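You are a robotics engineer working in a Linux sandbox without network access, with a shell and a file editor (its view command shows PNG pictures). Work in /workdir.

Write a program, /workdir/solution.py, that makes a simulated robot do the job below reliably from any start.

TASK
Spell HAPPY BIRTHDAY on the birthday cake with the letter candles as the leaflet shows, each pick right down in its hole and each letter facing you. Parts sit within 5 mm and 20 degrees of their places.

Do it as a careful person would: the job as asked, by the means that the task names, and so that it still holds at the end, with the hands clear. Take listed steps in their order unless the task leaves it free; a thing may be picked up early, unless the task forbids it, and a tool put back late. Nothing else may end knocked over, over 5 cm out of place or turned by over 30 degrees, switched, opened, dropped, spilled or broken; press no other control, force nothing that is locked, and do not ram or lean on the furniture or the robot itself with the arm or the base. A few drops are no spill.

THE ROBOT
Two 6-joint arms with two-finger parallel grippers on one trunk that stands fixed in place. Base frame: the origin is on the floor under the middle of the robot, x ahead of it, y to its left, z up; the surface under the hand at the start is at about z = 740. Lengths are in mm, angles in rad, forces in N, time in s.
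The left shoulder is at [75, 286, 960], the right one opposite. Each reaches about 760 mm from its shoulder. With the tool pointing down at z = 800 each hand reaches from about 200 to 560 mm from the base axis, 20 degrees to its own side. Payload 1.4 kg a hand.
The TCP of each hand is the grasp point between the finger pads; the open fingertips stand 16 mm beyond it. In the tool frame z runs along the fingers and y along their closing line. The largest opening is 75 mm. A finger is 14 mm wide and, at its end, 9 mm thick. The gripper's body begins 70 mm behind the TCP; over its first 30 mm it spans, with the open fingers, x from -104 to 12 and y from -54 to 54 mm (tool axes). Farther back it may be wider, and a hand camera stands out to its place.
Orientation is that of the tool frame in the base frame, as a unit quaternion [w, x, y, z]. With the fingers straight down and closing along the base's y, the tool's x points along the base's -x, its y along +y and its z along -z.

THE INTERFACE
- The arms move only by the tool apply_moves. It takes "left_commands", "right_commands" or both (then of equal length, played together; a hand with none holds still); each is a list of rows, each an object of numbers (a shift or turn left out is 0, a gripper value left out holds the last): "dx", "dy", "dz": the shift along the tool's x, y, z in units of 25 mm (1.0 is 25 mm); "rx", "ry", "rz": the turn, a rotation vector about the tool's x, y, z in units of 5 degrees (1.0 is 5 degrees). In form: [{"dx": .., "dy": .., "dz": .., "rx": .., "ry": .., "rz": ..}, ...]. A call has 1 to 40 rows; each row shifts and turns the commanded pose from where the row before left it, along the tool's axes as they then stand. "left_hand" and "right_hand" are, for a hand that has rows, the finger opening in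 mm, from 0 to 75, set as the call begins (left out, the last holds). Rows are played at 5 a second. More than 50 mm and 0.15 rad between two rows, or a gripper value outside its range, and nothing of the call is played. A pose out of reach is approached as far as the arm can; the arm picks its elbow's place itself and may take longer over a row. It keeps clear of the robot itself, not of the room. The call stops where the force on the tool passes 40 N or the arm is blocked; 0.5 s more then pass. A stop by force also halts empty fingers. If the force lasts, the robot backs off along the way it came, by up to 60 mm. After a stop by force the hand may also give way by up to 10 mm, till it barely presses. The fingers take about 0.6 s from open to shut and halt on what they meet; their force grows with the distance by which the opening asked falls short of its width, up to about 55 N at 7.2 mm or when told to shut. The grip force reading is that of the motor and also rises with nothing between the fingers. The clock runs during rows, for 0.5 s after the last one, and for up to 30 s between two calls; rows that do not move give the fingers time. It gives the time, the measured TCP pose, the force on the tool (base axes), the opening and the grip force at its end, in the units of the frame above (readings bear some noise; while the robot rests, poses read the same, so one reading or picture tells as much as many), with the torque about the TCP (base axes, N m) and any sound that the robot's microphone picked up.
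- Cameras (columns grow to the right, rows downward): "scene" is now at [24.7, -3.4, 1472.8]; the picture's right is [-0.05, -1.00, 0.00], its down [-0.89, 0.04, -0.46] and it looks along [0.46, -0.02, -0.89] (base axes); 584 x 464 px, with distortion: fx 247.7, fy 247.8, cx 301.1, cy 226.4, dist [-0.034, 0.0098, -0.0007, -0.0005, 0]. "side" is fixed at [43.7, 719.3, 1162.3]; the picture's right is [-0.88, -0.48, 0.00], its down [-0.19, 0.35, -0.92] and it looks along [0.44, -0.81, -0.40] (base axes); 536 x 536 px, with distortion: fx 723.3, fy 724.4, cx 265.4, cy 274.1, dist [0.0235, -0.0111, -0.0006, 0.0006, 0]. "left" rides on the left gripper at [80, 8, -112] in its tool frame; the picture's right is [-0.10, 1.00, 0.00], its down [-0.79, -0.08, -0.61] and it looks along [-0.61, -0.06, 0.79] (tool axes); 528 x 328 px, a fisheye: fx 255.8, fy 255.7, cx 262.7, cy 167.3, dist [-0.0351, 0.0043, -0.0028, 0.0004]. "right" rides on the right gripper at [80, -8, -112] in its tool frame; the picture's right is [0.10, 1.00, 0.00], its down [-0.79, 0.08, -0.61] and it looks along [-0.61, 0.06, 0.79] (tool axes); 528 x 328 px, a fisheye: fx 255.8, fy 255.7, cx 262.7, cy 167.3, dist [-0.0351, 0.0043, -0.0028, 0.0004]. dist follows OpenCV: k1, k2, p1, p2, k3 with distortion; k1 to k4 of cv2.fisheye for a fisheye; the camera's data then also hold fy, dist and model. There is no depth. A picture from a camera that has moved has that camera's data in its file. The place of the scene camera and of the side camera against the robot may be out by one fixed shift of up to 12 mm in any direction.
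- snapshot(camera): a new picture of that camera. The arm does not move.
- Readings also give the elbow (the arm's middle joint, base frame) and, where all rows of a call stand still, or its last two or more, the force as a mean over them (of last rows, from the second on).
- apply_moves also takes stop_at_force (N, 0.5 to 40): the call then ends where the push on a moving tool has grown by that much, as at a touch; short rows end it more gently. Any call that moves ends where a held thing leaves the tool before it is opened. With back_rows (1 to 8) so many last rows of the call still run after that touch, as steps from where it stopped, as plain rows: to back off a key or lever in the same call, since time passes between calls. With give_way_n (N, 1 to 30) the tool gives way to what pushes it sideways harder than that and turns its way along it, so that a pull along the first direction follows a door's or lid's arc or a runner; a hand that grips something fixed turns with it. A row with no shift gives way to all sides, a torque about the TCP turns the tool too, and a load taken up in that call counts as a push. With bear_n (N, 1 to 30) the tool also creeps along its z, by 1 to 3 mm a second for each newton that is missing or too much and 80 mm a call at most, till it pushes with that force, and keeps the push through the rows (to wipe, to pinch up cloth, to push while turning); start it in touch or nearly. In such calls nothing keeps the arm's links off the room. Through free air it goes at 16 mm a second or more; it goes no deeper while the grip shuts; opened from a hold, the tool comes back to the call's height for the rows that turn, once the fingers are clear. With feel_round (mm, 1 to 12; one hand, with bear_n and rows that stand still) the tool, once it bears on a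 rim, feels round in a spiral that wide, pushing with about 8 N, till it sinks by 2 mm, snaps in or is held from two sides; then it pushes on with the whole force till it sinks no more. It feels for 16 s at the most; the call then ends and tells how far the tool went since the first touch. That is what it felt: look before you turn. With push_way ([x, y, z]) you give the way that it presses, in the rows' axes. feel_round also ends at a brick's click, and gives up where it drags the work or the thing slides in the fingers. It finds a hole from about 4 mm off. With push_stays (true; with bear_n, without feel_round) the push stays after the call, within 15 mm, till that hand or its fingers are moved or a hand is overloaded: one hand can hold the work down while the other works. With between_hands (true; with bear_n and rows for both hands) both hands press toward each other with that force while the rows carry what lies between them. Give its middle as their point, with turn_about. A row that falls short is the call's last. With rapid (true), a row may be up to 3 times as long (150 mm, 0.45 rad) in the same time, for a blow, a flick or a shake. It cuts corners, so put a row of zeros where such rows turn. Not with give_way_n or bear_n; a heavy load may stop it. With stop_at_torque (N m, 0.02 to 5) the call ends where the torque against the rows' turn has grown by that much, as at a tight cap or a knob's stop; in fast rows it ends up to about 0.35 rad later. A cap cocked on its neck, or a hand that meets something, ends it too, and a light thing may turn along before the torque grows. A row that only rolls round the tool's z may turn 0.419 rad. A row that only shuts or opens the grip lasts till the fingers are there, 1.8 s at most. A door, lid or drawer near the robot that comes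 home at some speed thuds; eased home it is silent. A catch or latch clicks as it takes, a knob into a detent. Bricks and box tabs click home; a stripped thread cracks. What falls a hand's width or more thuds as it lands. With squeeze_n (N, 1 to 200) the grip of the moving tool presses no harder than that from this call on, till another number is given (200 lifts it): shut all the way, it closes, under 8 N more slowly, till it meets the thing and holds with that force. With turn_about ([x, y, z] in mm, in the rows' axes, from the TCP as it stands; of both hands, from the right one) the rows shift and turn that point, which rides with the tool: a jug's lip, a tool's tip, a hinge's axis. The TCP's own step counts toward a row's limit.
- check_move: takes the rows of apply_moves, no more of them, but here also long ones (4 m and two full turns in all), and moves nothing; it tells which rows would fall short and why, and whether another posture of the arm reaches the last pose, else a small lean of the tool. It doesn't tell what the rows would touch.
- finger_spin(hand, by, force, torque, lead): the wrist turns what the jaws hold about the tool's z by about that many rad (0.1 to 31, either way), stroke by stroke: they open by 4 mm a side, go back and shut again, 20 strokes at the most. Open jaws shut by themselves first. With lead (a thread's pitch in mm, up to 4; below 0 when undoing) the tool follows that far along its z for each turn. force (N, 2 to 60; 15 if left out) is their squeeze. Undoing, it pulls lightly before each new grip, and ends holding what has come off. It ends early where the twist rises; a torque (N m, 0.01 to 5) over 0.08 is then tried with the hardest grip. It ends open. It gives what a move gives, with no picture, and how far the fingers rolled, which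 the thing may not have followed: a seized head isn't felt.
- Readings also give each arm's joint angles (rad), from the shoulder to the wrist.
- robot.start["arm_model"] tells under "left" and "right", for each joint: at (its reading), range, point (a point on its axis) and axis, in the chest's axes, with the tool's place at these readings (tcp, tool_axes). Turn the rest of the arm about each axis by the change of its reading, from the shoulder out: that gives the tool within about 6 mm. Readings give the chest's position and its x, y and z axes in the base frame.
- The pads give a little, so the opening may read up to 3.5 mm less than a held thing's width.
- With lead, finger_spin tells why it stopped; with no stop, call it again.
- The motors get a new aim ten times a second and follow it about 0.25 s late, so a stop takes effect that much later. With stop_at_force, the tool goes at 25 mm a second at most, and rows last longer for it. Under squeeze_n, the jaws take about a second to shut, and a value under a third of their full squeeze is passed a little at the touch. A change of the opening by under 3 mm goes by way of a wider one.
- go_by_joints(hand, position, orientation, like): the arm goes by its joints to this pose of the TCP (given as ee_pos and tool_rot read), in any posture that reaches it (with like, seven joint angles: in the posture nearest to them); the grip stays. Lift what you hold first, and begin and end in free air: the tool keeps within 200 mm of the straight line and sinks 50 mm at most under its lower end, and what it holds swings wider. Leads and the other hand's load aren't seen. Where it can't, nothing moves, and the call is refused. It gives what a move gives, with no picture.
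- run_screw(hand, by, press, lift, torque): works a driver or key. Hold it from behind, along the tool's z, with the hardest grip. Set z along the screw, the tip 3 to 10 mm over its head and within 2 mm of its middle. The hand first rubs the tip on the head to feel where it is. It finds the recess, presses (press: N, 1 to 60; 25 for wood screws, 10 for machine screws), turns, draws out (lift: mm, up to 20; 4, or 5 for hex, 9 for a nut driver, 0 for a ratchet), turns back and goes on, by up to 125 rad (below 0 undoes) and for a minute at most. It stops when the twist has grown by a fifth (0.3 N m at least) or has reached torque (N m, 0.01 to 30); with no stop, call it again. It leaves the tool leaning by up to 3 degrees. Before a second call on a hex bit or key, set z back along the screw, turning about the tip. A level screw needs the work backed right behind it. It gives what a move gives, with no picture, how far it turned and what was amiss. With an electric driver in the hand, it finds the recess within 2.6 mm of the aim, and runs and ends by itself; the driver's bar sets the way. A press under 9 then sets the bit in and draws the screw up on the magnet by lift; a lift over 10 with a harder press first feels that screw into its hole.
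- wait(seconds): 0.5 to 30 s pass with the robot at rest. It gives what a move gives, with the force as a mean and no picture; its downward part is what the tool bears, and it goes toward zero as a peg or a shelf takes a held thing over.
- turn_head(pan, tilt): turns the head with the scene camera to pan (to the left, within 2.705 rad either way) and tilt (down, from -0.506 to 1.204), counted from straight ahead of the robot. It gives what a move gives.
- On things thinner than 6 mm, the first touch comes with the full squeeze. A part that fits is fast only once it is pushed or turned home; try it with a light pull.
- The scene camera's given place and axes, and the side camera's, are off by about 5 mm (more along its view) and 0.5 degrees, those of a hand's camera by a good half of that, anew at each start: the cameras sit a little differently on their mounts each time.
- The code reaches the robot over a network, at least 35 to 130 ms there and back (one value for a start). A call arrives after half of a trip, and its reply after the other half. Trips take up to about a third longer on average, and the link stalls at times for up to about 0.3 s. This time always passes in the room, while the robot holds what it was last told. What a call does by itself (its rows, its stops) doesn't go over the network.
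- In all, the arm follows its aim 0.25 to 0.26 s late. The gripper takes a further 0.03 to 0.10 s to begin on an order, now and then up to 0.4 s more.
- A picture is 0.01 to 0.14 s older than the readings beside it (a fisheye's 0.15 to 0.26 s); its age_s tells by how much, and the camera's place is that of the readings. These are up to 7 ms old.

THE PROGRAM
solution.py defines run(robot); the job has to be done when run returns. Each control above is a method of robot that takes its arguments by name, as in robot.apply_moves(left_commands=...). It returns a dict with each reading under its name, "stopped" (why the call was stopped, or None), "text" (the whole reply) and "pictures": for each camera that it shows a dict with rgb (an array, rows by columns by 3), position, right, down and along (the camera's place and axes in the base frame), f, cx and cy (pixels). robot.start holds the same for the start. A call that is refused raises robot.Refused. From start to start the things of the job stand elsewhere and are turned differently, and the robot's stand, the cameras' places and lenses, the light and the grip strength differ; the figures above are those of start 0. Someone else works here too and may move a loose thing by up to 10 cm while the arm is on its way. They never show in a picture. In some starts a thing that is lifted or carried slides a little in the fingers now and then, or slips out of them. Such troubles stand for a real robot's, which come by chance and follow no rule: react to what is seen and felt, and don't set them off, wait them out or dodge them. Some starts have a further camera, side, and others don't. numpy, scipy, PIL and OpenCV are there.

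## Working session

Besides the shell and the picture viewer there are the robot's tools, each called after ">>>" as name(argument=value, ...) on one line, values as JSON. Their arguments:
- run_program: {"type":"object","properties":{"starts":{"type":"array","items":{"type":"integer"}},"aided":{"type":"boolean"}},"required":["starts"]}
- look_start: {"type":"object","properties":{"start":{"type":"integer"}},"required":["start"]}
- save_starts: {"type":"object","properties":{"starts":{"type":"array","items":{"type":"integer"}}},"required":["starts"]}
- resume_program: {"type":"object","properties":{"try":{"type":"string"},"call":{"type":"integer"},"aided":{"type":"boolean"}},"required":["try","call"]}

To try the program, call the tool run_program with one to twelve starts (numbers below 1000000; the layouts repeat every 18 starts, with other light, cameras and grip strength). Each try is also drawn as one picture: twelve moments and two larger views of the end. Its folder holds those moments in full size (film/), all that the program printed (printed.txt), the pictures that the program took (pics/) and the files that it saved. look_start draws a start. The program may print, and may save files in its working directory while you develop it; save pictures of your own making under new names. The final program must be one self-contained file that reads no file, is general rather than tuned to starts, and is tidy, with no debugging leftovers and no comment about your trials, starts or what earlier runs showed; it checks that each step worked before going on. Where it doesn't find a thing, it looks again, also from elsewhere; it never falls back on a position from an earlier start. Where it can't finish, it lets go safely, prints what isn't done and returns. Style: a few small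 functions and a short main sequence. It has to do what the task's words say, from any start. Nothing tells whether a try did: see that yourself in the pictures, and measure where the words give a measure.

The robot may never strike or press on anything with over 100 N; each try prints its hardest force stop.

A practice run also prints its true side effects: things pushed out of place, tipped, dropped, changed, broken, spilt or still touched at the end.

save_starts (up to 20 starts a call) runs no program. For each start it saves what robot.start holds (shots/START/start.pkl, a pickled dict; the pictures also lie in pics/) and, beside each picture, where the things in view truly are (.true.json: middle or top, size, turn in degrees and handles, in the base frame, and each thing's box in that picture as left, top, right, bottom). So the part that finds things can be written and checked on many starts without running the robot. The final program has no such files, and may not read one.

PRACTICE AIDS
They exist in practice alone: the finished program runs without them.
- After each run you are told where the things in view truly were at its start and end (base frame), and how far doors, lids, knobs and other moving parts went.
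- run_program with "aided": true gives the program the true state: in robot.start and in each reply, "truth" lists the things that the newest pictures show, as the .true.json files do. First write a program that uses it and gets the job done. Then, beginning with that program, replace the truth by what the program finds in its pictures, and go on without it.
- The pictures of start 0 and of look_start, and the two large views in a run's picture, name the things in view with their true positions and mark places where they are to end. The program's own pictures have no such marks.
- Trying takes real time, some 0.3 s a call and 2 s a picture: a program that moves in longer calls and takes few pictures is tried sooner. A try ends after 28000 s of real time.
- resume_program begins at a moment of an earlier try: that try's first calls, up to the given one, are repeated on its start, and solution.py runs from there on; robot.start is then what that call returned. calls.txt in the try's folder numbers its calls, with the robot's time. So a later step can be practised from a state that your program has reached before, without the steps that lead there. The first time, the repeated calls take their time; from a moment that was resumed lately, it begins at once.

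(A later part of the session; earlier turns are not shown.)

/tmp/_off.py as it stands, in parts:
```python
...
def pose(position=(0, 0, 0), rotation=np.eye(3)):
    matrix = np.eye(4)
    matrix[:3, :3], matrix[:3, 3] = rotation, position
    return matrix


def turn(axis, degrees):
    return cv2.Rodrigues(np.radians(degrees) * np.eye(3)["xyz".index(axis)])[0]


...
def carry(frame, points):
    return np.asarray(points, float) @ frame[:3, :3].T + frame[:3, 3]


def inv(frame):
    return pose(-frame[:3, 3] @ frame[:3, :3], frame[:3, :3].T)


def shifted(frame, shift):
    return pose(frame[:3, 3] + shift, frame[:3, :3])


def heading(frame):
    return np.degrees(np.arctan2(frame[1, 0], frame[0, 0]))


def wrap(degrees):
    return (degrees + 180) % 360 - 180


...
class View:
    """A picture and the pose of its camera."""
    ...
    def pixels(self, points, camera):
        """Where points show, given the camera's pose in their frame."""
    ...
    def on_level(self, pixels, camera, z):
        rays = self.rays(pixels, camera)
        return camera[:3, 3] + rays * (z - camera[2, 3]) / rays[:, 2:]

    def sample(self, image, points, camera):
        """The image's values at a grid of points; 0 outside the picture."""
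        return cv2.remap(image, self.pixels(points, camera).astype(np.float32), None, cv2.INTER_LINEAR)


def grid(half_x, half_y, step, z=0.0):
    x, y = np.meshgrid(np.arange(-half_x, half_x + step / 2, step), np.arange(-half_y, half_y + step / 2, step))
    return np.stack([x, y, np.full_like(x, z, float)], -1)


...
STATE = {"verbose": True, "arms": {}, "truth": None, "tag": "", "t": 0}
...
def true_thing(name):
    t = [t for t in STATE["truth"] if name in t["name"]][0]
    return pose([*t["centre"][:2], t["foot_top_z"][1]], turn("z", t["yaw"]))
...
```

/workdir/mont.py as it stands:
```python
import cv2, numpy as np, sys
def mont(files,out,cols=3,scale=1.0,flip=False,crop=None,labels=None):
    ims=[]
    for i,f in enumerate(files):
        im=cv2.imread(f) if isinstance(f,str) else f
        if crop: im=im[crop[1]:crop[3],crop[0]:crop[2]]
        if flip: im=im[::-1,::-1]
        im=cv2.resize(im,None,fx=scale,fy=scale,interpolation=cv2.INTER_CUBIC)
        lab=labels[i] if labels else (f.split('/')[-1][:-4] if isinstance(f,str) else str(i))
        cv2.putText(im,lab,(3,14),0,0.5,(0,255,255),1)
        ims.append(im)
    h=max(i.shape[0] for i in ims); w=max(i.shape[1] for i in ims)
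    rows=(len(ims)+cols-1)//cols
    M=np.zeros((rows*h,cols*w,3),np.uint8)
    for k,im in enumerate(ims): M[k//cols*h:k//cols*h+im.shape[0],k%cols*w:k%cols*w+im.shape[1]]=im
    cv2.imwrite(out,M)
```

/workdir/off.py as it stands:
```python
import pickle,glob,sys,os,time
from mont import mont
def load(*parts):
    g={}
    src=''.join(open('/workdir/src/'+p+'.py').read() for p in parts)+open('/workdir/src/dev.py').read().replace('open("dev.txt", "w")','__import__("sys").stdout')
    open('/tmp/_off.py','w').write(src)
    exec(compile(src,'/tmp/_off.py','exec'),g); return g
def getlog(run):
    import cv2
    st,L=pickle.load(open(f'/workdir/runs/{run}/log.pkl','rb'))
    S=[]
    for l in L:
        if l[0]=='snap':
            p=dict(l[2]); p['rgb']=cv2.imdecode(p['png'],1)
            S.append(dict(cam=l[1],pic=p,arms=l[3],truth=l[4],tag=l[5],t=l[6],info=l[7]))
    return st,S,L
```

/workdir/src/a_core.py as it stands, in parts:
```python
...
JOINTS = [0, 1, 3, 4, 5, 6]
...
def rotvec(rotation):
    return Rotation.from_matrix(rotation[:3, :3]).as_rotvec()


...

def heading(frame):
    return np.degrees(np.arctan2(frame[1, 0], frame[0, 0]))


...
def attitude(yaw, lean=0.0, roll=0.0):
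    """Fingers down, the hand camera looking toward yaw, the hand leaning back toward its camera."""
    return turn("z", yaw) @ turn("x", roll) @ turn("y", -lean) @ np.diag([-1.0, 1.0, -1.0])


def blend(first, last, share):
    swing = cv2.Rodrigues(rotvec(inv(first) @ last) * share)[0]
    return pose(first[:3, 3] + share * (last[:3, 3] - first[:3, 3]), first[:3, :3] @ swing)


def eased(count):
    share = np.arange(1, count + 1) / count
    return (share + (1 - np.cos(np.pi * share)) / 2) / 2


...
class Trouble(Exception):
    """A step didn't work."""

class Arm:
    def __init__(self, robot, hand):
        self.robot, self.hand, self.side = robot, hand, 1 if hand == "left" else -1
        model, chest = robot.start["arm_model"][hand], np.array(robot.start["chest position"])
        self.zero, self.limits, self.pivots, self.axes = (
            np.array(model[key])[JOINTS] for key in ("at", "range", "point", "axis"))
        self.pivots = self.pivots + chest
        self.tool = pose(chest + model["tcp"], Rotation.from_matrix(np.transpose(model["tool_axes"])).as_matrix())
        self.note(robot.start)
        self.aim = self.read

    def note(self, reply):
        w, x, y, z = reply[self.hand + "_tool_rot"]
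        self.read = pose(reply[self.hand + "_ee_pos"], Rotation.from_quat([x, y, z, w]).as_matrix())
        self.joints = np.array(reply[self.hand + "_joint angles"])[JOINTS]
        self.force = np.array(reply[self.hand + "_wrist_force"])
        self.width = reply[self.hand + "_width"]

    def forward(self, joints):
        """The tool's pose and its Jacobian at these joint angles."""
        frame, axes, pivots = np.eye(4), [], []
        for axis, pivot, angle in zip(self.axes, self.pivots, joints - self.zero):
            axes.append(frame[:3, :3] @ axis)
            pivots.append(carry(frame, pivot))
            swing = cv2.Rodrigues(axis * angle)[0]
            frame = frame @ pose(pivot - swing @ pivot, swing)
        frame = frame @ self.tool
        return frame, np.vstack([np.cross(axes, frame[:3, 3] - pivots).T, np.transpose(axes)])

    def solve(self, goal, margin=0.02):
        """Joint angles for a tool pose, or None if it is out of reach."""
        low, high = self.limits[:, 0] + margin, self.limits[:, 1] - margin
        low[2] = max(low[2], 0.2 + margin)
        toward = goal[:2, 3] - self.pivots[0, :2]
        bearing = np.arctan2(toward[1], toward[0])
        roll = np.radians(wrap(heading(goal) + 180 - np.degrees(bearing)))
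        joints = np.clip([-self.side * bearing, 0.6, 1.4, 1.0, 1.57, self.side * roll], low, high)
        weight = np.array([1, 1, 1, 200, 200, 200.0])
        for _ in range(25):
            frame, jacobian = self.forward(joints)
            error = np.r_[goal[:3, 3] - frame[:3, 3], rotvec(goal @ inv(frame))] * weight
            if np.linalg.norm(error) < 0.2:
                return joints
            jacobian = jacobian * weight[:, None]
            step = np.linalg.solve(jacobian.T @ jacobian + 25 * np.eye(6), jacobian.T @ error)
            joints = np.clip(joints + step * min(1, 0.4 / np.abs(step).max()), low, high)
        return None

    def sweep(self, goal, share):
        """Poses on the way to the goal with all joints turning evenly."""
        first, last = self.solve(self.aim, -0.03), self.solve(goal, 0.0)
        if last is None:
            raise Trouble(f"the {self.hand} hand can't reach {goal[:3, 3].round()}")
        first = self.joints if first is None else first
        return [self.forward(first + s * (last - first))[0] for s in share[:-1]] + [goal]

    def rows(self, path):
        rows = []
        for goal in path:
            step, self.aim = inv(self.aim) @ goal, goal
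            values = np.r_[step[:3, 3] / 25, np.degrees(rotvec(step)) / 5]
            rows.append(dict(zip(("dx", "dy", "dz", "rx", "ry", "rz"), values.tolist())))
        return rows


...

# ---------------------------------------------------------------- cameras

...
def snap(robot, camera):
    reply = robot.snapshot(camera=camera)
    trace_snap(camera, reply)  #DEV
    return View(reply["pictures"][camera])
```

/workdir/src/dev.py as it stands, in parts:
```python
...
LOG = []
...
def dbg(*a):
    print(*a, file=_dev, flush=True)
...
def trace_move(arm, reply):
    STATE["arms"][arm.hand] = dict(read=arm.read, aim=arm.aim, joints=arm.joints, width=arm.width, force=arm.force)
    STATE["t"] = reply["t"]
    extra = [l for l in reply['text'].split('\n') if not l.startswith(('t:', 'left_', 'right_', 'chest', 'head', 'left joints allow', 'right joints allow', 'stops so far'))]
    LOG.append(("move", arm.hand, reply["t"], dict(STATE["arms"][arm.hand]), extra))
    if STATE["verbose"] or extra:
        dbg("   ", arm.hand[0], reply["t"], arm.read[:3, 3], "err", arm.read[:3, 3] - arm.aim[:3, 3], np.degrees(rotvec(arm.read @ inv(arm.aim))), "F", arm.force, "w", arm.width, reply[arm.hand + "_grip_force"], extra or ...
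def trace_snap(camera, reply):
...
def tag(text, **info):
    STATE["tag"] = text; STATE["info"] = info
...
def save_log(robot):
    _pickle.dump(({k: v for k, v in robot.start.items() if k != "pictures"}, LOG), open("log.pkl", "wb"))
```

View /workdir/v/a.png

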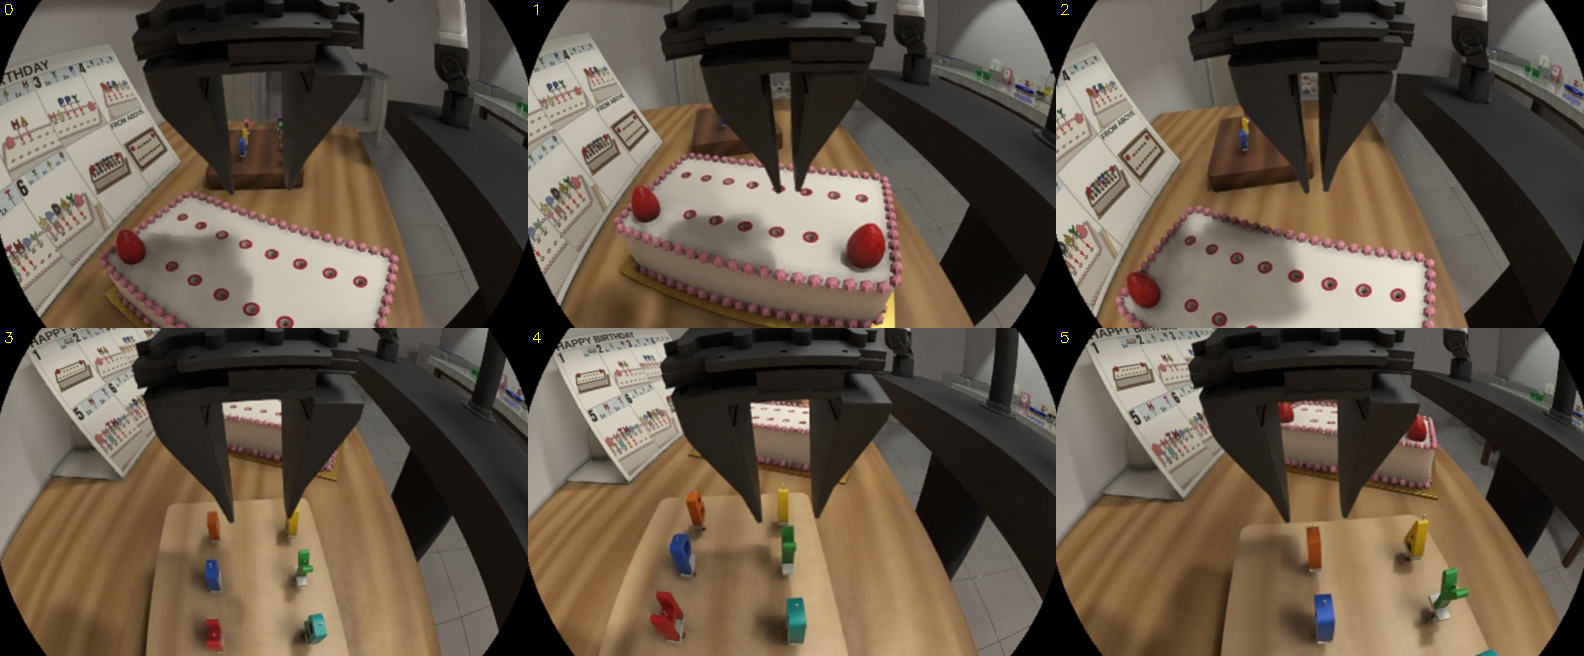

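```bash
cd /workdir && cat > src/b_cake.py <<'E'


# ---------------------------------------------------------------- finding the cake
# The cake's frame: x along the writing, y toward the strawberries, z up from the icing.

TABLE, BLOCK_TOP, ICING = 740.0, 770.0, 802.0
BOARD = np.array([135.0, 85.0])
HOLES = np.array([[26 * (i - 2), 28, 0] for i in range(5)] + [[26 * (i - 3.5), -28, 0] for i in range(8)], float)


def flat(x, y, degrees, z=ICING):
    return pose([x, y, z], turn("z", degrees))


def peaks(score, least, size):
    """Sub-pixel places (column, row) of the local maxima, the highest first."""
    rows, columns = np.nonzero(((score == ndimage.maximum_filter(score, size)) & (score > least))[1:-1, 1:-1])
    found = []
    for r, c in sorted(zip(rows + 1, columns + 1), key=lambda at: -score[at]):
        lines = score[r, c - 1:c + 2], score[r - 1:r + 2, c]
        found.append([c, r] + np.array([(a - b) / (2 * (a + b - 2 * m) - 1e-9) for a, m, b in lines]))
    return np.reshape(found, (-1, 2))


def cake_pattern(points, lean):
    """How pink the cake's top is at these points, seen from a direction that leans so."""
    edge = np.max(np.abs(points[..., :2] - [0, 1.4]) - [115.6, 66.8], -1)
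    pink = 0.5 * np.exp(-(edge / 4.5) ** 2)
    for hole in HOLES:
        pink += 0.4 * np.exp(-np.sum((points - hole) ** 2, -1) / 36)
    for x in (-92, 92):
        pink += 0.8 * (np.linalg.norm(points[..., :2] - [x, 41] - 12 * lean, axis=-1) < 13)
    return pink.astype(np.float32), edge < 10


def spot_cake(view, camera, middle=(420, 0), reach=330):
    """The cake's pose by its rim, rings and strawberries, or None if it isn't in this view."""
    pinkness = np.clip(view.log @ np.float32([1, -2, 1]), -0.3, 0.8)

    def best(frame, half, step, turns):
        plan = carry(frame, grid(half, half, step))
        seen = view.sample(pinkness, plan, camera)
        ray = (frame[:3, 3] - camera[:3, 3]) @ frame[:3, :3]
        patch, found = grid(144, 144, step), []
        for degrees in turns:
            spin = turn("z", degrees)
            pattern, mask = cake_pattern(patch @ spin, (ray @ spin)[:2] / max(-ray[2], 1))
            kernel = (pattern - pattern[mask].mean()) * mask
            score = cv2.matchTemplate(seen, kernel / np.sum(kernel ** 2), cv2.TM_CCORR)
            r, c = np.unravel_index(score.argmax(), score.shape)
            likeness = np.corrcoef(seen[r:r + len(mask), c:c + len(mask)][mask], pattern[mask])[0, 1]
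            found.append((score[r, c], likeness, frame @ flat(c * step + 144 - half, r * step + 144 - half, degrees, 0)))
        return max(found, key=lambda fit: fit[0])

    _, _, rough = best(flat(*middle, 0), reach, 4, range(0, 360, 4))
    _, likeness, cake = best(rough, 153, 1.5, np.arange(-4, 4.1, 0.5))
    STATE["likeness"] = _, likeness  #DEV
    return cake if likeness > 0.4 else None


def ring_pixels(view, camera):
    """The middles of the red rings that are in full view, given the camera's pose in the cake's frame."""
    step, half = 0.75, np.array([165.0, 105.0])
    radius = np.linalg.norm(grid(8.25, 8.25, step), axis=-1)
    ring = np.exp(-((radius - 4.7) / 1.9) ** 2).astype(np.float32)
    red = view.sample(view.log[..., 0] - view.log[..., 1], grid(*half, step), camera)
    likeness = cv2.matchTemplate(red, ring, cv2.TM_CCOEFF_NORMED)
    contrast = cv2.matchTemplate(red, ring, cv2.TM_CCOEFF) / (ring.var() * ring.size)
    spots = peaks(np.where(contrast > 0.2, likeness, 0), 0.78, 11) * step + 8.25 - half
    return view.pixels(np.c_[spots, np.zeros(len(spots))], camera)


def nudged(camera, change):
    """The camera turned (degrees) and shifted (mm)."""
    return pose(camera[:3, 3] + change[3:], cv2.Rodrigues(np.radians(change[:3]))[0] @ camera[:3, :3])


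def fit_rings(view, guess, rings, holes, spread, gate):
    """The camera's pose in the cake's frame that puts the rings on the holes, and the holes that agree."""
    change = np.zeros(6)
    for gate in (gate, gate, 2.5):
        gaps = np.linalg.norm(view.on_level(rings, nudged(guess, change), 0)[:, None] - holes, axis=2)
        near = gaps.min(1) < gate
        matched, spots = holes[gaps.argmin(1)[near]], rings[near]
        fit = least_squares(lambda c: np.r_[(view.pixels(matched, nudged(guess, c)) - spots).ravel() / 0.2, c / spread],
                            change, loss="soft_l1")
        change = fit.x
    return nudged(guess, change), matched[np.linalg.norm(fit.fun[:-6].reshape(-1, 2), axis=1) < 3]


def sight_cake(view, guess):
    """The camera's pose over the empty cake from a rough guess, or None if the rings don't settle it."""
    spread, rings = np.array([5, 5, 5, 30, 30, 30]), ring_pixels(view, guess)
    if len(rings) < 8:
        return None
    shifts = (HOLES[:, None] - view.on_level(rings, guess, 0)).reshape(-1, 3)
    votes = np.exp(-np.sum((shifts[:, None] - shifts) ** 2, 2) / 50).sum(1)
    tried = []
    for shift in shifts[np.argsort(-votes)]:
        if len(tried) < 4 and np.linalg.norm(shift) < 60 and all(np.linalg.norm(shift - s) > 7 for s in tried):
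            tried.append(shift)
    fits = [fit_rings(view, shifted(guess, shift), rings, HOLES, spread, 10) for shift in tried]
    counts = [len(matched) for _, matched in fits]
    camera, matched = fits[np.argmax(counts)]
    if len(matched) < 8 or any(len(m) == len(matched) and np.linalg.norm(c - camera) > 5 for c, m in fits):
        return None
    camera, matched = fit_rings(view, camera, ring_pixels(view, camera), HOLES, spread, 3)
    return camera if min(np.sum(matched[:, 1] > 0), np.sum(matched[:, 1] < 0)) >= 2 else None
E
cat > /tmp/t.py <<'E'
import sys; sys.path.insert(0,'/workdir')
from off import *
globals().update(load('a_core','b_cake'))
import json
ims=[]
for s in (0,7,13,16):
    st,S,L=getlog(f'006_start{s}')
    e=S[0]; v=View(e['pic']); t0=time.time(); c=spot_cake(v,v.camera); STATE['truth']=e['truth']; T=true_thing('cake')
    print(s,c[:2,3]-T[:2,3],round(wrap(heading(c)-heading(T)),1),np.round(STATE['likeness'],2).tolist(),round(time.time()-t0,2))
    P=carry(flat(420,0,-90,740),grid(600,330,2.5))[::-1]
    ims.append(v.sample(v.rgb,P,v.camera)[:,:,::-1].copy())
    ok=[]
    for e in S:
        if e['tag']=='cake':
            v=View(e['pic']); T[2,3]=ICING; r=sight_cake(v,inv(T)@v.camera); ok.append('-' if r is None else int(np.linalg.norm((T@r-v.camera)[:3,3])))
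    print(*ok)
mont(ims,'v/a.png',cols=2,scale=1.5)
for s in range(18):
    st=pickle.load(open(f'shots/{s}/start.pkl','rb')); v=View(st['pictures']['scene']); c=spot_cake(v,v.camera)
    tr=json.load(open(f'shots/{s}/pics/000_scene.true.json')); tr=tr if isinstance(tr,list) else tr['things']
    STATE['truth']=tr
    try: T=true_thing('cake')
    except: print(s,'hidden'); continue
    print(s,None if c is None else (c[:2,3]-T[:2,3],round(wrap(heading(c)-heading(T)),1)),np.round(STATE['likeness'],2).tolist())
E
python /tmp/t.py
```

```text
0 [-9.1 -1.9] 0.5 [0.72, 0.8] 1.77
10 11 8 10 9 10 6 - - 11 10 8 4 7 9 8 5 11 8 6 11 5 - 12 6 - 8 - 10 7 9 9 10 7 6 - - 9 8 10 7 9 8 9
7 [-9.1  3.6] 0.5 [0.76, 0.82] 1.24
10 5 - 9 6 5 8 - 10 8 7 - 3 6 6 3 - 6 3 3 4 6 7 7 - 5 8 8 10 9 8 7 5 8 7 7 - 8 7 8 9 8 5 7
13 [11.5  2.6] -0.5 [0.68, 0.8] 1.98
- 10 10 8 9 9 9 9 10 9 9 - 8 9 9 9 8 - 9 9 9 10 7 11 - - 16 9 - - 10 8 11 - 13 12 - 14 13 12 14 - 11 -
16 [0.2 4.5] -0.0 [0.63, 0.75] 1.56
6 - - 6 7 6 4 - 6 6 6 - 5 - 5 6 - - 6 - - 5 6 - 12 9 9 12 11 10 12 4 11 10 - - 10 10 11 11 9 - 10 13
0 (array([-9.1, -1.9]), np.float64(0.5)) [0.68, 0.76]
1 (array([-4.5, -6.2]), np.float64(-1.0)) [0.41, 0.59]
2 (array([4.5, 3.7]), np.float64(0.5)) [0.64, 0.7]
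3 (array([ 2.2, 10. ]), np.float64(0.0)) [0.52, 0.67]
4 (array([-13.5, -11.4]), np.float64(0.0)) [0.49, 0.67]
5 (array([10.,  6.]), np.float64(0.5)) [0.64, 0.74]
6 (array([3.1, 1. ]), np.float64(0.0)) [0.75, 0.8]
7 (array([-9.1,  3.6]), np.float64(0.5)) [0.76, 0.82]
8 (array([8.7, 1.6]), np.float64(-0.5)) [0.54, 0.68]
9 (array([-8.,  8.]), np.float64(0.0)) [0.7, 0.84]
10 (array([3.1, 5.9]), np.float64(-0.0)) [0.69, 0.75]
11 (array([-2.1, -3.5]), np.float64(-1.0)) [0.64, 0.75]
12 (array([-15.5,  -0.9]), np.float64(0.5)) [0.76, 0.83]
13 (array([11.5,  2.6]), np.float64(-0.5)) [0.68, 0.8]
14 (array([-2.2,  5.6]), np.float64(0.0)) [0.57, 0.72]
15 (array([-2.3, 10.7]), np.float64(0.0)) [0.72, 0.84]
16 (array([-0.2,  3.5]), np.float64(-0.0)) [0.52, 0.7]
17 (array([-11.8,   3.5]), np.float64(0.5)) [0.7, 0.78]
```

View /workdir/v/a.png

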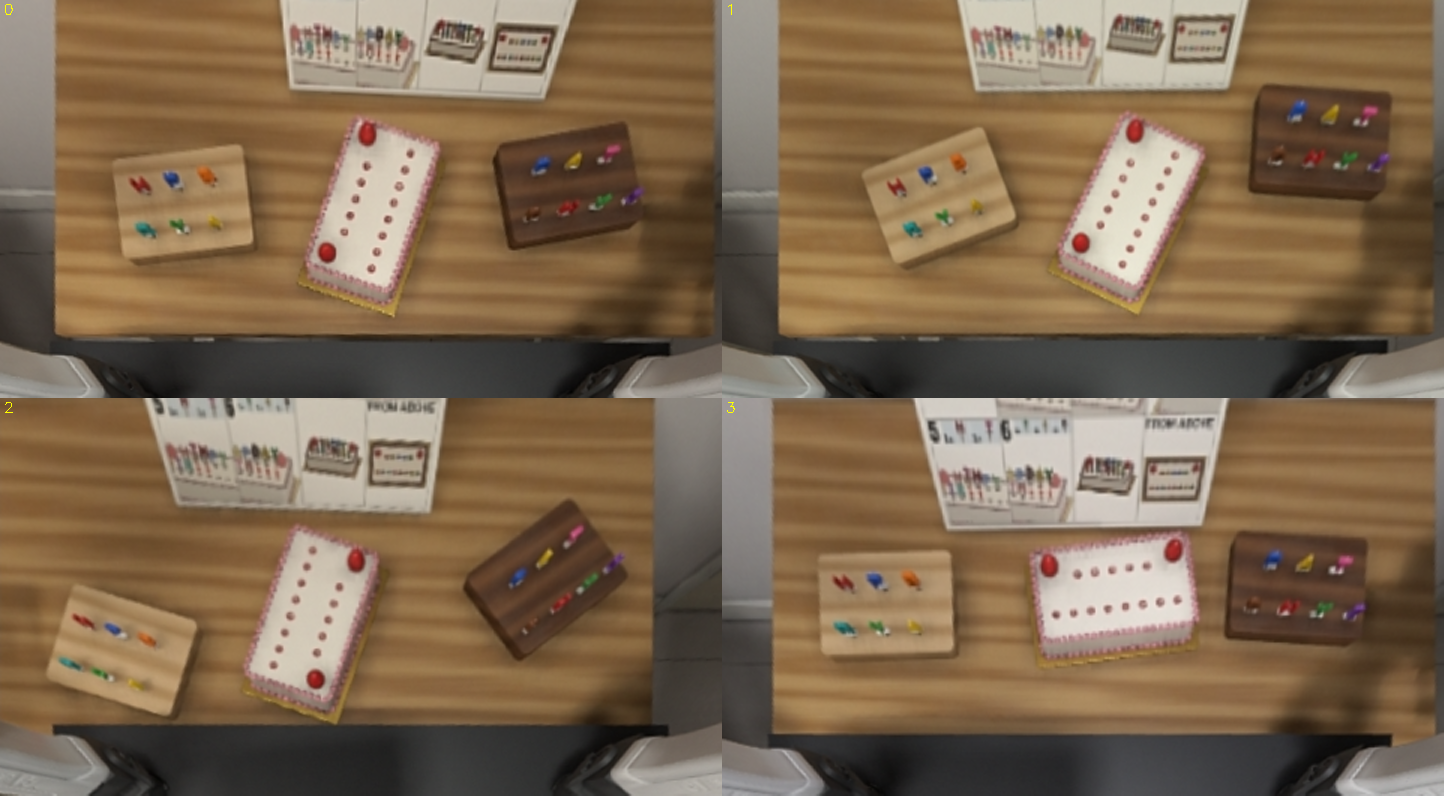

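```bash
cd /workdir && python - <<'E'
s=open('src/a_core.py').read()
a=s.index('class Arm:'); b=s.index('# ---------------------------------------------------------------- cameras')
new='''class Arm:
    """An arm whose joints and camera read wrong by constant errors, which calibration finds."""

    def __init__(self, robot, hand):
        self.robot, self.hand, self.side = robot, hand, 1 if hand == "left" else -1
        model, chest = robot.start["arm_model"][hand], np.array(robot.start["chest position"])
        self.zero, self.limits, self.pivots, self.axes = (
            np.array(model[key])[JOINTS] for key in ("at", "range", "point", "axis"))
        self.pivots = self.pivots + chest
        self.home = pose(chest + model["tcp"], Rotation.from_matrix(np.transpose(model["tool_axes"])).as_matrix())
        self.errors = np.zeros(12)
        self.note(robot.start)
        self.aim, self.told = self.joints, self.read
        self.mount = inv(self.read) @ View(robot.start["pictures"][hand]).camera

    def note(self, reply):
        w, x, y, z = reply[self.hand + "_tool_rot"]
        self.read = pose(reply[self.hand + "_ee_pos"], Rotation.from_quat([x, y, z, w]).as_matrix())
        self.joints = np.array(reply[self.hand + "_joint angles"])[JOINTS]
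        self.force = np.array(reply[self.hand + "_wrist_force"])
        self.width = reply[self.hand + "_width"]

    def forward(self, angles):
        """The tool's pose and its Jacobian at these true joint angles."""
        frame, axes, pivots = np.eye(4), [], []
        for axis, pivot, angle in zip(self.axes, self.pivots, angles - self.zero):
            axes.append(frame[:3, :3] @ axis)
            pivots.append(carry(frame, pivot))
            swing = cv2.Rodrigues(axis * angle)[0]
            frame = frame @ pose(pivot - swing @ pivot, swing)
        frame = frame @ self.home
        return frame, np.vstack([np.cross(axes, frame[:3, 3] - pivots).T, np.transpose(axes)])

    def tool(self, joints=None):
        """Where the tool truly is at these joint readings, or now."""
        return self.forward((self.joints if joints is None else joints) + self.errors[:6])[0]

    def eye(self):
        """The hand camera's pose in the tool's frame."""
        return nudged(self.mount, self.errors[6:])

    def solve(self, goal, margin=0.02):
        """Joint readings that put the tool at a true pose, or None if it is out of reach."""
        low, high = self.limits[:, 0] + margin, self.limits[:, 1] - margin
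        low[2] = max(low[2], 0.2 + margin)
        toward = goal[:2, 3] - self.pivots[0, :2]
        bearing = np.arctan2(toward[1], toward[0])
        roll = np.radians(wrap(heading(goal) + 180 - np.degrees(bearing)))
        joints = np.clip([-self.side * bearing, 0.6, 1.4, 1.0, 1.57, self.side * roll], low, high)
        weight = np.array([1, 1, 1, 200, 200, 200.0])
        for _ in range(25):
            frame, jacobian = self.forward(joints + self.errors[:6])
            error = np.r_[goal[:3, 3] - frame[:3, 3], rotvec(goal @ inv(frame))] * weight
            if np.linalg.norm(error) < 0.1:
                return joints
            jacobian = jacobian * weight[:, None]
            step = np.linalg.solve(jacobian.T @ jacobian + 25 * np.eye(6), jacobian.T @ error)
            joints = np.clip(joints + step * min(1, 0.4 / np.abs(step).max()), low, high)
        return None

    def angles(self, goal):
        joints = self.solve(goal, 0.0)
        if joints is None:
            raise Trouble(f"the {self.hand} hand can't reach {goal[:3, 3].round()}")
        return joints

    def route(self, goal, shares, straight):
        """Joint readings on the way to the goal: in a straight line, or with all joints turning evenly."""
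        if straight:
            return [self.angles(blend(self.tool(self.aim), goal, share)) for share in shares]
        return list(self.aim + np.outer(shares, self.angles(goal) - self.aim))

    def rows(self, route):
        rows = []
        for self.aim in route:
            told = self.forward(self.aim)[0]
            step, self.told = inv(self.told) @ told, told
            values = np.r_[step[:3, 3] / 25, np.degrees(rotvec(step)) / 5]
            rows.append(dict(zip(("dx", "dy", "dz", "rx", "ry", "rz"), values.tolist())))
        return rows

    def look(self):
        """A picture from the hand, with the camera's true pose."""
        view = snap(self.robot, self.hand)
        view.camera = self.tool() @ self.eye()
        return view


def play(routes, opening=None, **options):
    """Lead the arms along their lists of joint readings. Tells whether they were led to the end."""
    if opening is not None:
        options.update({arm.hand + "_hand": opening for arm in routes})
    for first in range(0, max(map(len, routes.values())), 40):
        rows = {arm.hand + "_commands": arm.rows(route[first:first + 40]) for arm, route in routes.items()}
        reply = next(iter(routes)).robot.apply_moves(**rows, **options)
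        halted = bool(reply["stopped"]) or "out of reach" in reply["text"]
        for arm in routes:
            arm.note(reply)
            trace_move(arm, reply)  #DEV
            if halted:
                arm.aim, arm.told = arm.joints, arm.read
        if halted:
            return False
    return True


def move(goals, step=30.0, rest=1, straight=False, **options):
    """Move one arm or both, by at most about step mm a row, and let them come to rest."""
    count = 1
    while True:
        routes = {arm: arm.route(goal, eased(count), straight) for arm, goal in goals.items()}
        paths = [[arm.told] + [arm.forward(joints)[0] for joints in route] for arm, route in routes.items()]
        steps = [inv(a) @ b for path in paths for a, b in zip(path, path[1:])]
        excess = max(max(np.linalg.norm(s[:3, 3]) / step, np.linalg.norm(rotvec(s)) / 0.14) for s in steps)
        if excess <= 1:
            return play({arm: route + route[-1:] * rest for arm, route in routes.items()}, **options)
        count = int(np.ceil(count * excess))


def steer(arm, error, **options):
    """Shift the command by the tool's error, whatever the lag between the two."""
    return move({arm: shifted(arm.tool(arm.aim), error)}, straight=True, **options)


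def settle(arm, goal, within=1.0):
    """Work the soft arm onto a pose near by."""
    for _ in range(4):
        if np.linalg.norm(goal[:3, 3] - arm.tool()[:3, 3]) < within:
            break
        move({arm: arm.tool(arm.aim + 0.8 * (arm.angles(goal) - arm.joints))})


'''
s=s[:a]+new+s[b:]
s=s.replace('''def heading(frame):''','''def nudged(frame, change):
    """The frame turned in its place (degrees) and shifted (mm)."""
    return pose(frame[:3, 3] + change[3:], cv2.Rodrigues(np.radians(change[:3]))[0] @ frame[:3, :3])


def heading(frame):''')
open('src/a_core.py','w').write(s)
s=open('src/b_cake.py').read()
a=s.index('def nudged'); b=s.index('def fit_rings')
s=s[:a]+s[b:]
open('src/b_cake.py','w').write(s)
s=open('src/dev.py').read()
s=s.replace('dict(read=arm.read, aim=arm.aim, joints=arm.joints, width=arm.width, force=arm.force)','dict(read=arm.read, aim=arm.aim, joints=arm.joints, width=arm.width, force=arm.force, errors=arm.errors.copy(), tool=arm.tool(), eye=arm.eye())')
s=s.replace('''arm.read[:3, 3], "err", arm.read[:3, 3] - arm.aim[:3, 3], np.degrees(rotvec(arm.read @ inv(arm.aim)))''','''arm.tool()[:3, 3], "err", arm.read[:3, 3] - arm.told[:3, 3], np.degrees(rotvec(arm.read @ inv(arm.told)))''')
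s=s.replace('''({k: v for k, v in robot.start.items() if k != "pictures"}, LOG)''','''(dict(robot.start), LOG)''')
open('src/dev.py','w').write(s)
E
cat > src/c_calib.py <<'E'


# ---------------------------------------------------------------- calibration on the cake's rings

def park(*arms):
    """Take the hands up and out of the head camera's way."""
    for arm in arms:
        tool = arm.tool(arm.aim)
        raised = shifted(tool, [0, 0, CLEAR - tool[2, 3]])
        if tool[2, 3] < CLEAR - 5 and arm.solve(raised) is not None:
            move({arm: raised}, straight=True, rest=0)
    move({arm: pose([230, 480 * arm.side, 980], attitude(0)) for arm in arms})


def find_cake(robot):
    """The cake's pose as the head camera sees it, if need be with the head turned."""
    pan, tilt = robot.start["head pan, tilt"]
    for aside in (0, 0.3, -0.3):
        if aside:
            robot.turn_head(pan=pan + aside, tilt=tilt)
        view = snap(robot, "scene")
        cake = spot_cake(view, view.camera)
        if cake is not None:
            return cake, view
    raise Trouble("the cake isn't to be seen")


def apart(first, last):
    """How far the cake's ends lie apart in two poses."""
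    ends = [[130, 0, 0], [-130, 0, 0]]
    return np.linalg.norm(carry(first, ends) - carry(last, ends), axis=1).max()


def viewpoint(arm, point, rotation, distance):
    """The tool's pose from which the camera has the point in clear view, just short of the fingers."""
    sight = arm.eye()[:3, 3] + distance * np.array([-0.36, 0, 0.93])
    return pose(point - rotation @ sight, rotation)


def sightings(arm, cake):
    """Joint readings and the camera's true pose in the cake's frame, in varied postures."""
    found = []
    postures = [(-35, 30, 0), (25, 10, 15), (0, 5, -15), (-60, 10, 15), (-90, 25, 0), (-100, 10, -12), (-80, 35, 10),
                (-45, 20, -15), (-10, 25, 0), (-70, 25, -10), (10, 35, -10), (-30, 10, 0)]
    for yaw, lean, roll in postures:
        goal = viewpoint(arm, cake[:3, 3], attitude(arm.side * yaw, lean, arm.side * roll), 215)
        if len(found) < 7 and arm.solve(goal, 0.05) is not None:
            move({arm: goal}, rest=2, opening=75)
            view = arm.look()
            camera = sight_cake(view, inv(cake) @ view.camera)
            if camera is not None:
                found.append((arm.joints, camera))
    park(arm)
    return found


def fit_errors(seen, cake):
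    """Set the arms' errors so that all sightings agree on one pose of the cake, and give that pose."""
    def apply(values):
        for i, arm in enumerate(seen):
            arm.errors = values[4 + 12 * i:16 + 12 * i]
        return shifted(cake, values[:3]) @ flat(0, 0, values[3], 0)

    def misses(values):
        frame, gaps = apply(values), []
        for arm, found in seen.items():
            for joints, camera in found:
                model, true = arm.tool(joints) @ arm.eye(), frame @ camera
                gaps += [*(model[:3, 3] - true[:3, 3]), *np.degrees(rotvec(model @ inv(true))) / 0.2]
        return np.r_[gaps, values / spread]

    spread = np.r_[15, 15, 1.5, 1.5, np.tile([0.05] * 6 + [0.4] * 3 + [2.5] * 3, len(seen))]
    fit = least_squares(misses, np.zeros(len(spread)), x_scale=spread, loss="soft_l1", f_scale=2)
    dbg("calibration", fit.x[:4], "rms", fit.fun[:-len(spread)].reshape(-1, 6).std(0), *[(len(seen[a]), np.degrees(a.errors[:6]), a.errors[6:]) for a in seen])  #DEV
    return apply(fit.x), np.abs(fit.fun[:-len(spread)]).max()


def calibrate(robot, arms):
    """Find both arms' errors. Gives the cake's pose and the head camera's error."""
    cake, _ = find_cake(robot)
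    for _ in range(4):
        seen, before = {}, cake
        for arm in arms:
            seen[arm] = sightings(arm, before)
            cake, _ = find_cake(robot)
            if apart(cake, before) > 5 or len(seen[arm]) < 4:
                break
        else:
            true, worst = fit_errors(seen, cake)
            if worst < 8:
                return true, true @ inv(cake)
    raise Trouble("the hand cameras don't make out the cake")
E
sed -i 's/^TABLE, BLOCK_TOP, ICING = .*/TABLE, BLOCK_TOP, ICING, CLEAR = 740.0, 770.0, 802.0, 900.0/' src/b_cake.py
cat > build.sh <<'E'
#!/bin/bash
# usage: build.sh main_part  (development build)
cd /workdir; cat src/[a-c]_*.py $(ls src/[d-y]_*.py 2>/dev/null) src/dev.py src/$1.py > solution.py
cat >> solution.py <<'F'
def run(robot):
    try: main(robot)
    finally: save_log(robot)
F
python -m py_compile solution.py
E
chmod +x build.sh
cat > src/exp3.py <<'E'
def truth_now(robot):
    snap(robot,'scene'); return STATE['truth']
def main(robot):
    arms=L,R=[Arm(robot,h) for h in ('left','right')]
    park(*arms); tag('calib')
    cake,fix=calibrate(robot,arms)
    tag('scene'); T=truth_now(robot); dbg('cake',cake[:3,3],heading(cake),true_thing('cake')[:3,3])
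    for arm in arms:
        C=[t for t in T if 'letter' in t['name'] and t['centre'][1]*arm.side>0]
        for t in C:
            for dyaw,lean in ((0,45),):
                g=viewpoint(arm,np.r_[t['centre'][:2],790],attitude(t['yaw']+90+dyaw,lean),135)
                g[2,3]=max(g[2,3],835)
                if arm.solve(g) is None: continue
                move({arm:g},rest=2,opening=75); tag('face',thing=t); arm.look()
        park(arm)
    arm=L
    for name,hole in (('red',0),('yellow',1)):
        t=[t for t in T if name+' letter' in t['name'] and t['centre'][1]>0][0]
        grip=pose([*t['centre'][:2],795],attitude(t['yaw'],20))
        move({arm:shifted(grip,[0,0,55])},opening=26); tag('above',thing=t); arm.look()
        move({arm:grip},straight=True,step=12); settle(arm,grip); tag('at'); arm.look()
        move({arm:arm.tool(arm.aim)},rest=5,opening=0,squeeze_n=20); tag('shut'); arm.look()
        held=inv(arm.tool())@pose([*t['centre'][:2],750],turn('z',t['yaw']))
        steer(arm,[0,0,12],step=6); tag('lift1'); arm.look()
        steer(arm,[0,0,40],step=10); tag('lift2'); arm.look()
        steer(arm,[0,0,50]); 
        place=cake@pose(HOLES[hole])
        move({arm:shifted(place,[0,0,45])@inv(held)}); tag('over'); arm.look()
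        for z in (15,3):
            g=shifted(place,[0,0,z])@inv(held); move({arm:g},straight=True,step=8); settle(arm,g,0.7); tag(f'z{z}'); arm.look()
        for k in range(4):
            steer(arm,[0,0,-7],step=3); tag(f'down{k}'); arm.look(); dbg('tip',(inv(place)@arm.tool()@held)[:3,3],[ (x['centre'],x['yaw'],x['tilt']) for x in STATE['truth'] if name+' letter' in x['name']])
        move({arm:arm.tool(arm.aim)},rest=3,opening=22); tag('open'); arm.look()
        steer(arm,[0,0,70],step=12); tag('up'); arm.look()
    park(arm)
E
./build.sh exp3
```

```text
(no output)
```

>>> run_program(starts=[16], aided=true)

```text
start 16: the program ran to its end; ended at 210 s after 144 calls; force stops 0; side effects: none; picture: runs/007_start16/film.png
truly, at the start (base frame, mm): birthday cake middle [398.0, -52.0, 785.0], turned -83.0 degrees; red letter candle middle [371.0, -319.0, 779.0], turned -94.0 degrees; yellow letter candle middle [342.0, 255.0, 779.0], turned -88.0 degrees; blue letter candle middle [410.0, 309.0, 779.0], turned -88.0 degrees; blue letter candle middle [443.0, -296.0, 779.0], turned -94.0 degrees; green letter candle middle [340.0, 307.0, 779.0], turned -88.0 degrees; orange letter candle middle [413.0, 257.0, 779.0], turned -88.0 degrees; purple letter candle middle [364.0, -422.0, 779.0], turned -94.0 degrees; teal letter candle middle [339.0, 359.0, 779.0], turned -88.0 degrees; pink letter candle middle [436.0, -400.0, 779.0], turned -94.0 degrees; red letter candle middle [408.0, 361.0, 779.0], turned -88.0 degrees; brown letter candle middle [375.0, -266.0, 779.0], turned -94.0 degrees; yellow letter candle middle [439.0, -348.0, 779.0], turned -94.0 degrees; green letter candle middle [367.0, -370.0, 779.0], turned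 -94.0 degrees; dark candle block middle [420.0, -348.0, 755.0], turned -94.0 degrees; pale candle block middle [391.0, 308.0, 755.0], turned -88.0 degrees
truly, at the end (base frame, mm): birthday cake middle [398.0, -52.0, 785.0], turned -83.0 degrees; red letter candle middle [371.0, -319.0, 779.0], turned -94.0 degrees; yellow letter candle middle [413.0, -2.0, 811.0], turned 105.0 degrees; blue letter candle middle [410.0, 310.0, 779.0], turned -88.0 degrees; blue letter candle middle [443.0, -296.0, 779.0], turned -94.0 degrees; green letter candle middle [340.0, 307.0, 779.0], turned -88.0 degrees; orange letter candle middle [412.0, 258.0, 779.0], turned -88.0 degrees; purple letter candle middle [364.0, -422.0, 779.0], turned -94.0 degrees; teal letter candle middle [338.0, 359.0, 779.0], turned -88.0 degrees; pink letter candle middle [436.0, -400.0, 779.0], turned -94.0 degrees; red letter candle middle [429.0, -40.0, 804.0], turned 175.0 degrees; brown letter candle middle [375.0, -266.0, 779.0], turned -94.0 degrees; yellow letter candle middle [439.0, -348.0, 779.0], turned -94.0 degrees; green letter candle middle [367.0, -370.0, 779.0], turned -94.0 degrees; dark candle block middle [420.0, -348.0, 755.0], turned -94.0 degrees; pale candle block middle [390.0, 308.0, 755.0], turned -88.0 degrees
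```

```bash
cd /workdir && cat > show.py <<'E'
# usage: show.py RUN tagregex [cols scale x0 y0 x1 y1] [first last]
import sys,re
from off import *
st,S,L=getlog(sys.argv[1]); a=sys.argv[3:]
E=[(k,e) for k,e in enumerate(S) if re.fullmatch(sys.argv[2],e['tag']) and (e['cam']!='scene' or 'scene' in sys.argv[2])]
if len(a)>6: E=E[int(a[6]):int(a[7])]
mont([e['pic']['rgb'][:,:,::-1].copy() for k,e in E],'v/a.png',cols=int(a[0]) if a else 3,scale=float(a[1]) if a else 1,flip=E[0][1]['cam']!='scene',crop=[int(x) for x in a[2:6]] if len(a)>2 else None,labels=[f"{k} {e['tag']}" for k,e in E])
E
grep -E "calib|cake|tip" runs/007_start16/dev.txt; tail -62 runs/007_start16/dev.txt | head -34 | cut -c1-200; python show.py 007_start16 'above|at|shut|lift.|over|z.*|down.|open|up' 7 1.5 190 50 340 250
```

```text
calibration [ -6.8 -13.3  -1.   -0.9] rms [0.5 0.7 0.8 0.4 0.7 0.7] (7, array([ 1.3, -0.4,  0.9, -1.2,  0.4,  2.3]), array([ 0. , -0.2, -0. , -1.9, -0.5,  3.7])) (7, array([-0.7,  0.1,  0.3,  2. ,  1.5, -1.9]), array([-0.1, -0. , -0. ,  0.4, -0.3,  2. ]))
cake [391.4 -60.8 801. ] -83.8831403105453 [398. -52. 830.]
tip [0.3 0.5 0.2] [([371.0, -319.0, 779.0], -94.0, 2), ([420.0, -5.0, 829.0], -82.0, 2)]
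tip [0.2 1.  0.5] [([371.0, -319.0, 779.0], -94.0, 2), ([420.0, -6.0, 829.0], -82.0, 2)]
tip [0.9 0.4 0. ] [([371.0, -319.0, 779.0], -94.0, 2), ([420.0, -6.0, 829.0], -81.0, 2)]
tip [ 0.6  1.3 -0.2] [([371.0, -319.0, 779.0], -94.0, 2), ([420.0, -6.0, 829.0], -81.0, 2)]
tip [0.2 0.5 2.2] [([422.0, -29.0, 829.0], -83.0, 0), ([439.0, -348.0, 779.0], -94.0, 2)]
tip [0.6 0.9 2.2] [([422.0, -29.0, 829.0], -83.0, 0), ([439.0, -348.0, 779.0], -94.0, 2)]
tip [0.5 0.7 1.3] [([422.0, -29.0, 829.0], -83.0, 0), ([439.0, -348.0, 779.0], -94.0, 2)]
tip [1.2 1.4 1.4] [([422.0, -29.0, 829.0], -83.0, 0), ([439.0, -348.0, 779.0], -94.0, 2)]
    r 109.4 [ 386.5 -258.1  834. ] err [-0.7 -0.6 -1.6] [-0.2  0.3  0.1] F [ 1.2  0.3 -1.5] w 74.8 0.1 
    r 111.7 [ 450.4 -340.2  834.7] err [ 0.1 -1.  -0.1] [ 0.1 -0.1  0. ] F [-0.4  0.   0.5] w 74.8 0.1 
    r 113.7 [ 377.4 -361.7  832.7] err [-1.2 -0.1 -2.5] [0.1 0.6 0.1] F [ 0.6  0.2 -0.1] w 74.8 0.0 
    r 115.2 [ 376.9 -360.5  896.5] err [-1.6  1.1 -3.3] [0.1 0.4 0.2] F [-0.4 -0.5 -4.4] w 74.8 0.1 
    r 118.0 [ 229.5 -479.6  979.6] err [-0.5 -0.3 -0.3] [ 0.  -0.2  0. ] F [-0.2  0.2  0.3] w 74.8 0.1 
    l 121.9 [407.1 361.7 850.6] err [-0.7  0.7  0.4] [ 0.1 -0.   0.4] F [0.5 0.7 0.3] w 25.6 0.0 
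    l 124.2 [408.6 362.8 796.4] err [0.5 1.2 1.1] [ 0.1 -0.2  0.2] F [-0.1 -0.3  0.2] w 25.6 0.0 
    l 125.2 [407.5 360.5 794.4] err [0.  1.1 0.6] [0.2 0.  0.1] F [-1.7 -1.3 -0.3] w 25.6 0.1 
    l 128.4 [408.5 360.5 794.3] err [0.7 0.6 0.4] [ 0.1 -0.2  0. ] F [-1.4 -1.3  0.2] w 7.3 46.2 
    l 130.0 [408.2 360.5 803.3] err [ 0.3  0.6 -3. ] [ 0.  -0.2  0. ] F [ 0.3  0.5 -1.7] w 7.3 46.1 
    l 132.3 [405.6 359.6 842.1] err [-1.5 -0.5 -3.6] [-0.1  0.5 -0.1] F [-0.2  0.1 -1.3] w 7.3 46.1 
    l 133.7 [407.1 359.2 892.8] err [ 0.3 -0.4 -2.7] [-0.   0.4 -0.1] F [0.2 0.7 0.1] w 7.3 46.3 
    l 138.1 [413.1  -4.9 890.6] err [-0.7  1.9  0.7] [-0.1  0.1  0.1] F [-1.6  0.2 -0.3] w 7.3 45.8 
    l 140.1 [415.7  -7.1 863.5] err [ 1.5 -1.   3.1] [-0.3 -0.2  0.1] F [1.  0.6 1.4] w 7.3 46.2 
    l 141.2 [413.6  -5.3 858.4] err [0.5 0.6 1. ] [-0.1 -0.1  0.3] F [-2.7  1.2 -0.7] w 7.3 45.6 
    l 142.2 [414.6  -6.  860.1] err [1.  0.8 1.2] [ 0.  -0.1  0.1] F [-1.6  1.3 -0.4] w 7.3 46.2 
    l 143.3 [414.4  -7.1 860.8] err [1.5 0.5 0.9] [-0.  -0.3  0.1] F [ 0.4 -0.6 -0.1] w 7.3 45.9 
    l 144.3 [413.5  -5.8 860. ] err [0.9 0.9 1.4] [ 0. -0. -0.] F [-1.1  0.3  0.7] w 7.3 45.9 
    l 145.7 [414.5  -6.6 849.8] err [ 0.1 -0.2  1.3] [-0.2 -0.2 -0.1] F [ 1.2 -0.6  0.9] w 7.3 46.0 
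    l 146.8 [415.2  -7.2 849.9] err [ 0.7 -0.4  2.4] [-0.4 -0.2 -0.1] F [0.3 0.6 0.3] w 7.3 45.8 
    l 147.9 [413.5  -5.9 847.9] err [ 0.4 -0.6  2.1] [-0.4 -0.1 -0.2] F [-1.6  0.2 -0.1] w 7.3 45.8 
    l 148.9 [413.9  -6.1 847.6] err [0.3 0.2 1.4] [-0.3  0.1 -0.1] F [-2.8  0.8  0.1] w 7.3 46.1 
    l 149.9 [414.1  -6.9 846. ] err [ 0.4 -0.2 -0.7] [-0.1 -0.1 -0.2] F [ 2.1 -1.2  0.8] w 7.3 46.5 
    l 151.6 [414.6  -6.9 845.5] err [ 0.5 -0.3  6.1] [-0.3 -0.1 -0.1] F [ 2.9 -0.8  3.1] w 7.3 46.1 
tip [0.3 0.5 0.2] [([371.0, -319.0, 779.0], -94.0, 2), ([420.0, -5.0, 829.0], -82.0, 2)]
    l 153.2 [414.9  -6.4 845.8] err [ 0.6  0.2 12.7] [-0.4 -0.3  0. ] F [-6.7  5.2  2.8] w 7.3 45.8 
tip [0.2 1.  0.5] [([371.0, -319.0, 779.0], -94.0, 2), ([420.0, -6.0, 829.0], -82.0, 2)]
    l 154.8 [414.3  -7.2 845.3] err [ 0.7 -0.3 19.6] [-0.5 -0.3  0. ] F [ 0.9 -0.3  8. ] w 7.3 45.9 
tip [0.9 0.4 0. ] [([371.0, -319.0, 779.0], -94.0, 2), ([420.0, -6.0, 829.0], -81.0, 2)]
    l 156.5 [415.1  -6.7 845.1] err [ 0.9 -0.2 26.2] [-0.6 -0.5  0.2] F [-0.9  0.5 10.2] w 7.3 46.1 
tip [ 0.6  1.3 -0.2] [([371.0, -319.0, 779.0], -94.0, 2), ([420.0, -6.0, 829.0], -81.0, 2)]
    l 158.3 [413.3  -6.5 821. ] err [0.  0.1 2.7] [-0.   0.2  0.1] F [ 2.  -0.3  0.5] w 22.6 0.0 
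    l 160.9 [412.7  -5.8 883.9] err [-1.1  1.3 -5. ] [0.3 0.5 0. ] F [ 1.1  0.1 -0.1] w 22.6 0.0 
    l 164.6 [343.3 254.5 849.3] err [ 0.8 -0.6 -0.4] [0.4 0.1 0.3] F [1.  0.  0.2] w 26.6 0.1 
```

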